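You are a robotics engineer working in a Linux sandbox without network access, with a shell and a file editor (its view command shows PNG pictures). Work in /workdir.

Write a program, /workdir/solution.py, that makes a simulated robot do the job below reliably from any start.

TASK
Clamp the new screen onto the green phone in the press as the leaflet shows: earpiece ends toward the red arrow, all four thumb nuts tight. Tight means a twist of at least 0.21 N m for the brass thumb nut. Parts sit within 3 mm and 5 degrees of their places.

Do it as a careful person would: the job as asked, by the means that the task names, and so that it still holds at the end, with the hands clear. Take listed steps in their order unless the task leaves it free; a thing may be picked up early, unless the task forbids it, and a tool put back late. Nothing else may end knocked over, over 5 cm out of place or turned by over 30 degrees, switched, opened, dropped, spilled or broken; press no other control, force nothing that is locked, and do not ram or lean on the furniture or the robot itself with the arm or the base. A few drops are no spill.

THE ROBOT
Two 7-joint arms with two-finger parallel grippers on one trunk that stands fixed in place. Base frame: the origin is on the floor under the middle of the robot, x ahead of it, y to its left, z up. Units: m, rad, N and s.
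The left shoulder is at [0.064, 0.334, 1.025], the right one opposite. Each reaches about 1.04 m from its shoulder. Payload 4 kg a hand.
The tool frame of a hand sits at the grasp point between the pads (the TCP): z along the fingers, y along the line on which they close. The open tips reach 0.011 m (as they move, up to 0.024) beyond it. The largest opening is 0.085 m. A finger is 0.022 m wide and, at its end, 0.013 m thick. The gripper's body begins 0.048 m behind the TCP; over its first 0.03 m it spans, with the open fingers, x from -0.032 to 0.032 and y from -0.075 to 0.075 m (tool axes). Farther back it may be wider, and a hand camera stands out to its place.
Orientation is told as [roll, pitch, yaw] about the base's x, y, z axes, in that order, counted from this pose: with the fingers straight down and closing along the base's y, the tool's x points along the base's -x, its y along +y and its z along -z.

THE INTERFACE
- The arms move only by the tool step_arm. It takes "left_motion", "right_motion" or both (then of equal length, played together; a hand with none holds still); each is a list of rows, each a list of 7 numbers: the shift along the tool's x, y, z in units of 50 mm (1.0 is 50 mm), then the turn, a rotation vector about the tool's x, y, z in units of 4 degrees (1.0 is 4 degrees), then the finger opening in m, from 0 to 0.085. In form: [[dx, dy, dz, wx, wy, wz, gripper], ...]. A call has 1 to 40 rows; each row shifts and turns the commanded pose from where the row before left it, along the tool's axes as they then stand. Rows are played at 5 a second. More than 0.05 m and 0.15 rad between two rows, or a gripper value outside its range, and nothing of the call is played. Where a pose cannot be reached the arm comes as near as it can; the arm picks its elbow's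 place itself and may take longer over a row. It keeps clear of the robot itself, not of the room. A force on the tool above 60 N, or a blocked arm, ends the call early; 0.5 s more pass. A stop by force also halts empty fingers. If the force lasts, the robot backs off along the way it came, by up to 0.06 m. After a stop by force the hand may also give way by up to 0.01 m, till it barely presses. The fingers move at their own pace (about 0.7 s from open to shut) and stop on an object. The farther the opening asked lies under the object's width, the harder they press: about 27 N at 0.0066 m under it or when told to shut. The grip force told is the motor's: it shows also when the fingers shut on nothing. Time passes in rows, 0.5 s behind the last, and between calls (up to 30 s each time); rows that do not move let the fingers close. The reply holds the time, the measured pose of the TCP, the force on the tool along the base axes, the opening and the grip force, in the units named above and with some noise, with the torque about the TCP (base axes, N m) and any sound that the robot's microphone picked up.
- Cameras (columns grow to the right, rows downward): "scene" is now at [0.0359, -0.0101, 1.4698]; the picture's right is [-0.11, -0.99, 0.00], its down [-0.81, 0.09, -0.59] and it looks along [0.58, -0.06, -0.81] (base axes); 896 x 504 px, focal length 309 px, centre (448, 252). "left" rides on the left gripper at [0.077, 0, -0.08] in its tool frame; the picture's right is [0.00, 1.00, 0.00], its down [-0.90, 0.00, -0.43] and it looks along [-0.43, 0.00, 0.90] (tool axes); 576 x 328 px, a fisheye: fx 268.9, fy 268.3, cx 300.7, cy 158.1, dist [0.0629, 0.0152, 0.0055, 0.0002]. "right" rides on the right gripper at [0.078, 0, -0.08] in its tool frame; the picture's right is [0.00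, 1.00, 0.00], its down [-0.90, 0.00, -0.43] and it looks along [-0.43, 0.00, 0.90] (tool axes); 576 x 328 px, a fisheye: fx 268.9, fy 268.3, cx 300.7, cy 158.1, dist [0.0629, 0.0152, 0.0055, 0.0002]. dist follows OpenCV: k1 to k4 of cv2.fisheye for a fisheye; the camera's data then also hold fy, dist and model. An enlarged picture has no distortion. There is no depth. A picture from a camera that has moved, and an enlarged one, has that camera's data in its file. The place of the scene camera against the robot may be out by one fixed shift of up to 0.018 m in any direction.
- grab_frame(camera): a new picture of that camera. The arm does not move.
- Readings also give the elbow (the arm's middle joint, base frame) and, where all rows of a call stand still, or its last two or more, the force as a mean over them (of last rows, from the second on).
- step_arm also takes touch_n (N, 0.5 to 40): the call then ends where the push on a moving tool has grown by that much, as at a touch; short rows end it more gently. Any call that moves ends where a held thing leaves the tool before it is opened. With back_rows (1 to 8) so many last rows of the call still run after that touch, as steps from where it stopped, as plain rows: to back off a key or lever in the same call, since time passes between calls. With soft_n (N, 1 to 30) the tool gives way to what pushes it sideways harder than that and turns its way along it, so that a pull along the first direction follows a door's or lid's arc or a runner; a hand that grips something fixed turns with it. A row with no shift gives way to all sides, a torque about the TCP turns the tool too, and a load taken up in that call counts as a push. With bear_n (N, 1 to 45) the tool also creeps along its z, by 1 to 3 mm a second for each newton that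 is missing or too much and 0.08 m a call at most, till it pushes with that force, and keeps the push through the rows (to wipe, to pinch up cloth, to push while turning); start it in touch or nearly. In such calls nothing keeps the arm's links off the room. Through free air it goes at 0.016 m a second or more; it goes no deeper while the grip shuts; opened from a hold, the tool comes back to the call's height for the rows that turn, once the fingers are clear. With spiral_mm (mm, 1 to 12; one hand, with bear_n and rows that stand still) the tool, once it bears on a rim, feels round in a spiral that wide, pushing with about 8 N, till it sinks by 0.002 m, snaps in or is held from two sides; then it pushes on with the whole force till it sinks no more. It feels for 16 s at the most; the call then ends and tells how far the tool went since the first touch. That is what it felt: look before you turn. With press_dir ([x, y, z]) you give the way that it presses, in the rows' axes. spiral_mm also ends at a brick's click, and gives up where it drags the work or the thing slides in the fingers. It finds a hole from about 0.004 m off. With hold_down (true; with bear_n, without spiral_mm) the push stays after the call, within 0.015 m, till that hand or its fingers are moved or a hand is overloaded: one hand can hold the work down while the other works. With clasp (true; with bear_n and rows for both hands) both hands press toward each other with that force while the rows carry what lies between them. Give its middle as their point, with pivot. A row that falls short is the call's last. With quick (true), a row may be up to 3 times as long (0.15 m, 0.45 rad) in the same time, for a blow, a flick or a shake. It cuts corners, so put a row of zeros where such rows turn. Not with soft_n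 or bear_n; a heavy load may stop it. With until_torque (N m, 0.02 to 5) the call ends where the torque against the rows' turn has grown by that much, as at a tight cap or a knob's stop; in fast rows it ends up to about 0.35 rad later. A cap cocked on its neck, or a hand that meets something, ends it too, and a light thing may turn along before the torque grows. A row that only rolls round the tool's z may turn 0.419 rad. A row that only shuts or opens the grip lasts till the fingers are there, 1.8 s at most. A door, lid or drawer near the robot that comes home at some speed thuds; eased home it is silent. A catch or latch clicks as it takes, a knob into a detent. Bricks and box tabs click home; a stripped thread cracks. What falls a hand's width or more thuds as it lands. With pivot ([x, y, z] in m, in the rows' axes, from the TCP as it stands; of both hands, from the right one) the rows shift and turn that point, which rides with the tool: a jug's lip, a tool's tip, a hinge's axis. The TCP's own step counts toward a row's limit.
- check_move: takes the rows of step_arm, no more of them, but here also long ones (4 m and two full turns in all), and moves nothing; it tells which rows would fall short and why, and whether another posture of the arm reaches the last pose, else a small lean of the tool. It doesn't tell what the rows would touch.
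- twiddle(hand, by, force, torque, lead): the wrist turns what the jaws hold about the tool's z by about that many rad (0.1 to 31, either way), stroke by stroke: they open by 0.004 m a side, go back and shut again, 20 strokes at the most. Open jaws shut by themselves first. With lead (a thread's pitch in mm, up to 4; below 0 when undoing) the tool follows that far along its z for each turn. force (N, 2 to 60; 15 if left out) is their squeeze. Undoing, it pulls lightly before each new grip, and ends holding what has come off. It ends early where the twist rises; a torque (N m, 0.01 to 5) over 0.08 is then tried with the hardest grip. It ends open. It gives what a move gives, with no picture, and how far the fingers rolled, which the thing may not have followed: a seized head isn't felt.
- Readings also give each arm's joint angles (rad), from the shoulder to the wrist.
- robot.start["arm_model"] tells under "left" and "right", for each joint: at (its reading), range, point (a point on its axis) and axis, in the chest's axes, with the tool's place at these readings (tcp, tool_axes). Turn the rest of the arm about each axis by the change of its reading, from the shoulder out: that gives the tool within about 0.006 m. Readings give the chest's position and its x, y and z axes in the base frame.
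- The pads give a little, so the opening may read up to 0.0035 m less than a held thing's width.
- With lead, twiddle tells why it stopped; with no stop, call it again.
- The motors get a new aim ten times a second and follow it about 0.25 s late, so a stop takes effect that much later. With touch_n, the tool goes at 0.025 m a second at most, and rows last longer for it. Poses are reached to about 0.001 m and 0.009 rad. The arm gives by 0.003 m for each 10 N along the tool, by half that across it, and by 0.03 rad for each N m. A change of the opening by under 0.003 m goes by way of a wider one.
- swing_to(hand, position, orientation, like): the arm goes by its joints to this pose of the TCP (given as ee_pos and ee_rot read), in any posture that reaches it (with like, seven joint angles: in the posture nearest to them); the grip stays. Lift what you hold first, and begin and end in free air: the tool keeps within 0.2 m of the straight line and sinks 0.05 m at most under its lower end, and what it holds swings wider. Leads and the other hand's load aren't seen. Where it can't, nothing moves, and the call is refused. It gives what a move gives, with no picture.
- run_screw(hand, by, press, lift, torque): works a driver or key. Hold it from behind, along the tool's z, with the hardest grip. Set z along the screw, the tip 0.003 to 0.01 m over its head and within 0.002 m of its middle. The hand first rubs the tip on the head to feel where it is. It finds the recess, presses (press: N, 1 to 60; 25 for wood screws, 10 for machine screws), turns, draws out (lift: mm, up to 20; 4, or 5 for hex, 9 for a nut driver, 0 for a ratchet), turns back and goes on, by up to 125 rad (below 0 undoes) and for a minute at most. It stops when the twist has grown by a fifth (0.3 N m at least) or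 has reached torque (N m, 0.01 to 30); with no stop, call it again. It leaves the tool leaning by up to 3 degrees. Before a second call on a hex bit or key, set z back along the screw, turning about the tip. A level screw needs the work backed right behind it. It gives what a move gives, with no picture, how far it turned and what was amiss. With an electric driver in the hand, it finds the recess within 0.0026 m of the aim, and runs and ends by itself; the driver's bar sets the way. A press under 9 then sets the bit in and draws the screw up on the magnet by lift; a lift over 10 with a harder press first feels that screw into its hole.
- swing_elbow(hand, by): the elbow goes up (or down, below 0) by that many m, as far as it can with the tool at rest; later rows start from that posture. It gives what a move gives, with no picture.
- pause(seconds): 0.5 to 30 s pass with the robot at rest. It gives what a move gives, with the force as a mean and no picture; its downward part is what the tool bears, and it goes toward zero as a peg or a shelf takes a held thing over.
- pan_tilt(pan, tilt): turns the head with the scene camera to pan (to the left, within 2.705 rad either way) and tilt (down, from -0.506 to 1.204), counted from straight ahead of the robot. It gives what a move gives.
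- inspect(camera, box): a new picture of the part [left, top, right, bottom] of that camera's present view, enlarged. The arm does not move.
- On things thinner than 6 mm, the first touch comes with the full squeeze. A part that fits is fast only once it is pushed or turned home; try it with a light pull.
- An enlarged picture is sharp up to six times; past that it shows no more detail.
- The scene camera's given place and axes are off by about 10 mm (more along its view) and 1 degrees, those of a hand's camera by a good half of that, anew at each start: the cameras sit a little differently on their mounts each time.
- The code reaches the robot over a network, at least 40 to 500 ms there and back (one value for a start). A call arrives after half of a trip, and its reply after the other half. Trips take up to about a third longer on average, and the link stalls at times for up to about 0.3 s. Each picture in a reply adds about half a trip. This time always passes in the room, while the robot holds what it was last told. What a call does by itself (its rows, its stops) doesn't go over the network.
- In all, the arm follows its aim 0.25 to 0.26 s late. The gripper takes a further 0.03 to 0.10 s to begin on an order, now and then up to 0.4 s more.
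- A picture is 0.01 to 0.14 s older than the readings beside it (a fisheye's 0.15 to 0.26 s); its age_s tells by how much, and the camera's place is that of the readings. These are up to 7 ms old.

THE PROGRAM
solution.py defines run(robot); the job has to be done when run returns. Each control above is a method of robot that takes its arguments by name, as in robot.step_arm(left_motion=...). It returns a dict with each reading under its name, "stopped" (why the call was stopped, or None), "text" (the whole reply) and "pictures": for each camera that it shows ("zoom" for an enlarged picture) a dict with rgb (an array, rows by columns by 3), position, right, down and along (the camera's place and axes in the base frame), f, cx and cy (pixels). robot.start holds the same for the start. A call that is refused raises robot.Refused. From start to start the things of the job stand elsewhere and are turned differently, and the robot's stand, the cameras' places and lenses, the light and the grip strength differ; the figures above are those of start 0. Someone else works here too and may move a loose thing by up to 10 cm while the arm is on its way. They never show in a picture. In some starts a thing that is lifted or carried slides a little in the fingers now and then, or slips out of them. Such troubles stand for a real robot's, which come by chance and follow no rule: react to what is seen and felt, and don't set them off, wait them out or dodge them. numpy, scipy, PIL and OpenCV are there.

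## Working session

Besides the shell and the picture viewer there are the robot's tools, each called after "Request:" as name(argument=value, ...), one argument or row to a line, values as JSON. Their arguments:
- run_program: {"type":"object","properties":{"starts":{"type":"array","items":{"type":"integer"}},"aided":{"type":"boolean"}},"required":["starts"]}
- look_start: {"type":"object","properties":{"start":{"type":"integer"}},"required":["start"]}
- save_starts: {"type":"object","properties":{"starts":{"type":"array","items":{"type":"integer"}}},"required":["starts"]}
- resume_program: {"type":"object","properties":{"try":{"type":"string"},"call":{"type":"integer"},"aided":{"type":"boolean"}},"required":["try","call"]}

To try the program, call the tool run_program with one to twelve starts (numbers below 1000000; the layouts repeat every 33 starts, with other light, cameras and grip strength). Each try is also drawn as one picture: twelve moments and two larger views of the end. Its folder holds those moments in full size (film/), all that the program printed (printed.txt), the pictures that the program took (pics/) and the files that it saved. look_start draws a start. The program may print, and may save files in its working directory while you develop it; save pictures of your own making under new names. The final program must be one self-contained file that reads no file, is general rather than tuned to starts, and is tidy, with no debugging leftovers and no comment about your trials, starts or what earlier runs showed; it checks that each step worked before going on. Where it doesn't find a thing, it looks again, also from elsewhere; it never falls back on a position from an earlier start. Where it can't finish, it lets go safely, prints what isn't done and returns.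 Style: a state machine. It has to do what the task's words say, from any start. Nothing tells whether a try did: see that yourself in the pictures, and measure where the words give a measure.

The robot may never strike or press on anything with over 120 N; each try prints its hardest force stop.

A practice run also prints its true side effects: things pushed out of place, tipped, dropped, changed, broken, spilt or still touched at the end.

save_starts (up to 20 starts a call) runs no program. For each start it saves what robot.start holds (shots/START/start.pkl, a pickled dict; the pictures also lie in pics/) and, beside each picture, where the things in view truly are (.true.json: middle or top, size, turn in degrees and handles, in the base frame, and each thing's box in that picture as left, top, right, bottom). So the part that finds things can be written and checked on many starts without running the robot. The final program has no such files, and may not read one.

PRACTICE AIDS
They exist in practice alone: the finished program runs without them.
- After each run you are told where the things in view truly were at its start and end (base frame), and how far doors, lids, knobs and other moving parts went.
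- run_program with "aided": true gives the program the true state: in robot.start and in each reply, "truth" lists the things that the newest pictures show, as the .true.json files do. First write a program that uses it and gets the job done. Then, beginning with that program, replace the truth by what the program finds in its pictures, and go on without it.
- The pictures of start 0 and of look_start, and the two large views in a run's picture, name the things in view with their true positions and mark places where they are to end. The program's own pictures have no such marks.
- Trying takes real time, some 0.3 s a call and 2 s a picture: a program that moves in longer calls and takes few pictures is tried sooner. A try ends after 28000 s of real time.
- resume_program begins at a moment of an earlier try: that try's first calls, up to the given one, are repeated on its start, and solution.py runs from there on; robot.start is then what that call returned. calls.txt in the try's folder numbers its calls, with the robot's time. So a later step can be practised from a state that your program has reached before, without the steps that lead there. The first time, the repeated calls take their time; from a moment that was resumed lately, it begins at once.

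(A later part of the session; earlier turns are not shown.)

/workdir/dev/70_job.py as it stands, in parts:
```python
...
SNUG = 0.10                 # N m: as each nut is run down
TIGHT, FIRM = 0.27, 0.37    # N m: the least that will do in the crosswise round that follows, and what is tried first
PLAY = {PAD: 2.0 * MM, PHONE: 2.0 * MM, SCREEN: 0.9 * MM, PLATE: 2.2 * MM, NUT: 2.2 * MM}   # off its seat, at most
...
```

Request:
run_program(
  starts=[11,4,2,9],
  aided=true,
)

```text
start 11: the program ran to its end; ended at 2666 s after 589 calls; force stops 0; side effects: none; picture: runs/040_start11/film.png
truly, at the start (base frame, m): orange rubber pad middle [0.454, 0.011, 0.75], turned -166.0 degrees; screenless green phone middle [0.579, 0.165, 0.744], turned 90.0 degrees; white-edged new screen middle [0.564, -0.059, 0.75], turned -90.0 degrees; orange rubber pad middle [0.64, 0.032, 0.752], turned -117.0 degrees; clear press plate middle [0.484, -0.335, 0.757], turned -1.0 degrees; brass thumb nut middle [0.698, -0.392, 0.747], turned 168.0 degrees; brass thumb nut middle [0.382, -0.245, 0.747], turned -73.0 degrees; brass thumb nut middle [0.614, -0.272, 0.747], turned -135.0 degrees; brass thumb nut middle [0.416, -0.194, 0.747], turned -119.0 degrees; travel charger middle [0.569, 0.244, 0.748], turned -96.0 degrees; flip phone middle [0.45, 0.245, 0.748], turned -86.0 degrees; earphones middle [0.665, 0.245, 0.748], turned -87.0 degrees
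truly, at the end (base frame, m): orange rubber pad middle [0.531, -0.165, 0.754], turned -90.0 degrees; screenless green phone middle [0.531, -0.165, 0.761], turned -90.0 degrees; white-edged new screen middle [0.531, -0.165, 0.765], turned -90.0 degrees; orange rubber pad middle [0.531, -0.164, 0.769], turned -90.0 degrees; clear press plate middle [0.53, -0.165, 0.789], turned -90.0 degrees; brass thumb nut middle [0.586, -0.213, 0.787], turned -83.0 degrees; brass thumb nut middle [0.474, -0.213, 0.787], turned -92.0 degrees; brass thumb nut middle [0.586, -0.117, 0.787], turned -86.0 degrees; brass thumb nut middle [0.474, -0.117, 0.787], turned -98.0 degrees; mailer right front ear middle [0.411, 0.43, 0.741], turned to -0.0 degrees (shut 90.0, open 0.0); flip phone middle [0.45, 0.245, 0.748], turned -86.0 degrees; mailer right inner wall middle [0.495, 0.359, 0.741], turned to 0.0 degrees (shut 90.0, open 0.0); mailer right wall top middle [0.495, 0.39, 0.741], turned to 0.0 degrees (shut 90.0, open 0.0); mailer right outer wall middle [0.495, 0.423, 0.741], turned to -0.0 degrees (shut 90.0, open 0.0); mailer front wall middle [0.41, 0.545, 0.741], turned to 0.0 degrees (shut 90.0, open 0.0); travel charger middle [0.569, 0.244, 0.748], turned -96.0 degrees
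truly, parts that move: mailer right front ear turns from 90 (shut) to 0 (open) degrees: -0 at the start, -0 to -0 on the way, -0 at the end; mailer right inner wall turns from 90 (shut) to 0 (open) degrees: 0 at the start, 0 to 0 on the way, 0 at the end; mailer right wall top turns from 90 (shut) to 0 (open) degrees: 0 at the start, 0 to 0 on the way, 0 at the end; mailer right outer wall turns from 90 (shut) to 0 (open) degrees: -0 at the start, -0 to -0 on the way, -0 at the end; mailer front wall turns from 90 (shut) to 0 (open) degrees: 0 at the start, 0 to 0 on the way, 0 at the end; mailer right back ear turns from 90 (shut) to 0 (open) degrees: 0 at the start, 0 to 0 on the way, 0 at the end
@238 carry: stopped (right hand): the held thing left the tool; the commanded pose is now the measured one
@386 carry: no clear way
@545 Done: the press is loaded and its four nuts are tight.
@558 TORQUE -86.0 | 0.21: -86.0 | 0.25: -86.0 | 0.29: -86.0 | 0.35: -86.0
@574 TORQUE -82.0 | 0.21: -82.0 | 0.25: -82.0 | 0.29: -83.0 | 0.35: -83.0

start 4: the program ran to its end; ended at 1587 s after 389 calls; force stops 0; side effects: none; picture: runs/040_start4/film.png
truly, at the start (base frame, m): orange rubber pad middle [0.4, 0.091, 0.744], turned 106.0 degrees; screenless green phone middle [0.385, -0.034, 0.754], turned 110.0 degrees; white-edged new screen middle [0.559, -0.081, 0.752], turned -90.0 degrees; orange rubber pad middle [0.535, 0.018, 0.751], turned -174.0 degrees; clear press plate middle [0.553, -0.361, 0.757], turned -96.0 degrees; brass thumb nut middle [0.595, -0.241, 0.747], turned 140.0 degrees; brass thumb nut middle [0.652, -0.486, 0.747], turned -26.0 degrees; brass thumb nut middle [0.439, -0.394, 0.747], turned 110.0 degrees; brass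 thumb nut middle [0.446, -0.302, 0.747], turned 4.0 degrees; flip phone middle [0.4, 0.195, 0.748], turned -86.0 degrees; travel charger middle [0.519, 0.194, 0.748], turned -96.0 degrees; earphones middle [0.615, 0.195, 0.748], turned -87.0 degrees; mailer right inner wall middle [0.445, 0.309, 0.741], turned to 0.0 degrees (shut 90.0, open 0.0); mailer right wall top middle [0.445, 0.34, 0.741], turned to 0.0 degrees (shut 90.0, open 0.0)
truly, at the end (base frame, m): orange rubber pad middle [0.48, -0.215, 0.769], turned 90.0 degrees; screenless green phone middle [0.48, -0.214, 0.761], turned -90.0 degrees; white-edged new screen middle [0.48, -0.214, 0.765], turned -90.0 degrees; orange rubber pad middle [0.48, -0.215, 0.754], turned -90.0 degrees; clear press plate middle [0.48, -0.215, 0.789], turned -90.0 degrees; brass thumb nut middle [0.536, -0.167, 0.787], turned -16.0 degrees; brass thumb nut middle [0.424, -0.167, 0.787], turned -125.0 degrees; brass thumb nut middle [0.536, -0.263, 0.787], turned 86.0 degrees; brass thumb nut middle [0.424, -0.263, 0.787], turned 74.0 degrees; mailer right front ear middle [0.361, 0.38, 0.741], turned to -0.0 degrees (shut 90.0, open 0.0); mailer right outer wall middle [0.445, 0.373, 0.741], turned to -0.0 degrees (shut 90.0, open 0.0); mailer right wall top middle [0.445, 0.34, 0.741], turned to 0.0 degrees (shut 90.0, open 0.0); mailer right inner wall middle [0.445, 0.309, 0.741], turned to 0.0 degrees (shut 90.0, open 0.0); mailer front wall middle [0.36, 0.495, 0.741], turned to 0.0 degrees (shut 90.0, open 0.0); flip phone middle [0.4, 0.195, 0.748], turned -86.0 degrees; mailer middle [0.445, 0.495, 0.741], turned -90.0 degrees
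truly, parts that move: mailer right inner wall turns from 90 (shut) to 0 (open) degrees: 0 at the start, 0 to 0 on the way, 0 at the end; mailer right wall top turns from 90 (shut) to 0 (open) degrees: 0 at the start, 0 to 0 on the way, 0 at the end; mailer right front ear turns from 90 (shut) to 0 (open) degrees: -0 at the start, -0 to -0 on the way, -0 at the end; mailer right outer wall turns from 90 (shut) to 0 (open) degrees: -0 at the start, -0 to -0 on the way, -0 at the end; mailer front wall turns from 90 (shut) to 0 (open) degrees: 0 at the start, 0 to 0 on the way, 0 at the end
@358 Done: the press is loaded and its four nuts are tight.
@371 TORQUE -16.0 | 0.21: -16.0 | 0.25: -16.0 | 0.29: -16.0 | 0.35: -16.0
@387 TORQUE 87.0 | 0.21: 87.0 | 0.25: 87.0 | 0.29: 86.0 | 0.35: 86.0

start 2: the program ran to its end; ended at 1613 s after 384 calls; force stops 0; side effects: none; picture: runs/040_start2/film.png
truly, at the start (base frame, m): orange rubber pad middle [0.389, 0.042, 0.752], turned -54.0 degrees; screenless green phone middle [0.369, -0.117, 0.753], turned -57.0 degrees; white-edged new screen middle [0.601, -0.084, 0.752], turned 22.0 degrees; orange rubber pad middle [0.592, 0.088, 0.748], turned 178.0 degrees; clear press plate middle [0.592, -0.387, 0.757], turned -85.0 degrees; brass thumb nut middle [0.347, -0.208, 0.747], turned 29.0 degrees; brass thumb nut middle [0.568, -0.485, 0.747], turned 90.0 degrees; brass thumb nut middle [0.641, -0.235, 0.747], turned 93.0 degrees; brass thumb nut middle [0.445, -0.34, 0.747], turned 114.0 degrees; flip phone middle [0.4, 0.195, 0.748], turned -86.0 degrees; travel charger middle [0.519, 0.194, 0.748], turned -96.0 degrees
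truly, at the end (base frame, m): orange rubber pad middle [0.48, -0.214, 0.754], turned -90.0 degrees; screenless green phone middle [0.48, -0.215, 0.761], turned -90.0 degrees; white-edged new screen middle [0.48, -0.215, 0.765], turned -90.0 degrees; orange rubber pad middle [0.48, -0.215, 0.769], turned 90.0 degrees; clear press plate middle [0.481, -0.215, 0.789], turned -90.0 degrees; brass thumb nut middle [0.536, -0.263, 0.787], turned 2.0 degrees; brass thumb nut middle [0.424, -0.167, 0.787], turned 31.0 degrees; brass thumb nut middle [0.536, -0.167, 0.787], turned 67.0 degrees; brass thumb nut middle [0.424, -0.263, 0.787], turned 30.0 degrees; mailer right front ear middle [0.361, 0.38, 0.741], turned to -0.0 degrees (shut 90.0, open 0.0); mailer right outer wall middle [0.445, 0.373, 0.741], turned to -0.0 degrees (shut 90.0, open 0.0); mailer right wall top middle [0.445, 0.34, 0.741], turned to 0.0 degrees (shut 90.0, open 0.0); mailer right inner wall middle [0.445, 0.309, 0.741], turned to 0.0 degrees (shut 90.0, open 0.0); mailer front wall middle [0.36, 0.495, 0.741], turned to 0.0 degrees (shut 90.0, open 0.0); flip phone middle [0.4, 0.195, 0.748], turned -86.0 degrees; mailer middle [0.445, 0.495, 0.741], turned -90.0 degrees
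truly, parts that move: mailer right front ear turns from 90 (shut) to 0 (open) degrees: -0 at the start, -0 to -0 on the way, -0 at the end; mailer right outer wall turns from 90 (shut) to 0 (open) degrees: -0 at the start, -0 to -0 on the way, -0 at the end; mailer right wall top turns from 90 (shut) to 0 (open) degrees: 0 at the start, 0 to 0 on the way, 0 at the end; mailer right inner wall turns from 90 (shut) to 0 (open) degrees: 0 at the start, 0 to 0 on the way, 0 at the end; mailer front wall turns from 90 (shut) to 0 (open) degrees: 0 at the start, 0 to 0 on the way, 0 at the end; mailer right back ear turns from 90 (shut) to 0 (open) degrees: 0 at the start, 0 to 0 on the way, 0 at the end; mailer right lid wing turns from 90 (shut) to 0 (open) degrees: 0 at the start, 0 to 0 on the way, 0 at the end
@353 Done: the press is loaded and its four nuts are tight.
@366 TORQUE 68.0 | 0.21: 68.0 | 0.25: 68.0 | 0.29: 67.0 | 0.35: 67.0
@382 TORQUE 3.0 | 0.21: 3.0 | 0.25: 2.0 | 0.29: 2.0 | 0.35: 2.0

start 9: the program ran to its end; ended at 1660 s after 409 calls; force stops 0; side effects: none; picture: runs/040_start9/film.png
truly, at the start (base frame, m): orange rubber pad middle [0.477, 0.138, 0.748], turned -153.0 degrees; screenless green phone middle [0.458, -0.041, 0.754], turned 139.0 degrees; white-edged new screen middle [0.694, -0.048, 0.752], turned -134.0 degrees; orange rubber pad middle [0.648, 0.134, 0.745], turned -165.0 degrees; clear press plate middle [0.684, -0.403, 0.757], turned 166.0 degrees; brass thumb nut middle [0.62, -0.27, 0.747], turned -3.0 degrees; brass thumb nut middle [0.488, -0.393, 0.747], turned -180.0 degrees; brass thumb nut middle [0.498, -0.266, 0.747], turned 17.0 degrees; brass thumb nut middle [0.686, -0.27,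 0.747], turned 95.0 degrees; flip phone middle [0.5, 0.245, 0.748], turned -86.0 degrees
truly, at the end (base frame, m): orange rubber pad middle [0.581, -0.165, 0.769], turned -90.0 degrees; screenless green phone middle [0.58, -0.165, 0.761], turned -90.0 degrees; white-edged new screen middle [0.58, -0.164, 0.765], turned -90.0 degrees; orange rubber pad middle [0.58, -0.165, 0.754], turned -90.0 degrees; clear press plate middle [0.58, -0.164, 0.789], turned 90.0 degrees; brass thumb nut middle [0.636, -0.117, 0.787], turned 95.0 degrees; brass thumb nut middle [0.524, -0.117, 0.787], turned -157.0 degrees; brass thumb nut middle [0.524, -0.213, 0.787], turned -49.0 degrees; brass thumb nut middle [0.636, -0.213, 0.787], turned 73.0 degrees; mailer right front ear middle [0.461, 0.43, 0.741], turned to -0.0 degrees (shut 90.0, open 0.0); flip phone middle [0.5, 0.245, 0.748], turned -86.0 degrees; mailer right inner wall middle [0.545, 0.358, 0.741], turned to 0.0 degrees (shut 90.0, open 0.0); mailer right wall top middle [0.545, 0.39, 0.741], turned to 0.0 degrees (shut 90.0, open 0.0); mailer right outer wall middle [0.545, 0.422, 0.741], turned to -0.0 degrees (shut 90.0, open 0.0); mailer front wall middle [0.46, 0.545, 0.741], turned to 0.0 degrees (shut 90.0, open 0.0); mailer middle [0.545, 0.545, 0.741], turned -90.0 degrees
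truly, parts that move: mailer right front ear turns from 90 (shut) to 0 (open) degrees: -0 at the start, -0 to -0 on the way, -0 at the end; mailer right inner wall turns from 90 (shut) to 0 (open) degrees: 0 at the start, 0 to 0 on the way, 0 at the end; mailer right wall top turns from 90 (shut) to 0 (open) degrees: 0 at the start, 0 to 0 on the way, 0 at the end; mailer right outer wall turns from 90 (shut) to 0 (open) degrees: -0 at the start, -0 to -0 on the way, -0 at the end; mailer front wall turns from 90 (shut) to 0 (open) degrees: 0 at the start, 0 to 0 on the way, 0 at the end; mailer right back ear turns from 90 (shut) to 0 (open) degrees: 0 at the start, 0 to 0 on the way, 0 at the end
@165 carry: stopped (right hand): the held thing left the tool; the commanded pose is now the measured one
@380 Done: the press is loaded and its four nuts are tight.
@393 TORQUE 96.0 | 0.21: 96.0 | 0.25: 95.0 | 0.29: 95.0 | 0.35: 95.0
@407 TORQUE 73.0 | 0.21: 74.0 | 0.25: 74.0 | 0.29: 73.0 | 0.35: 73.0
```

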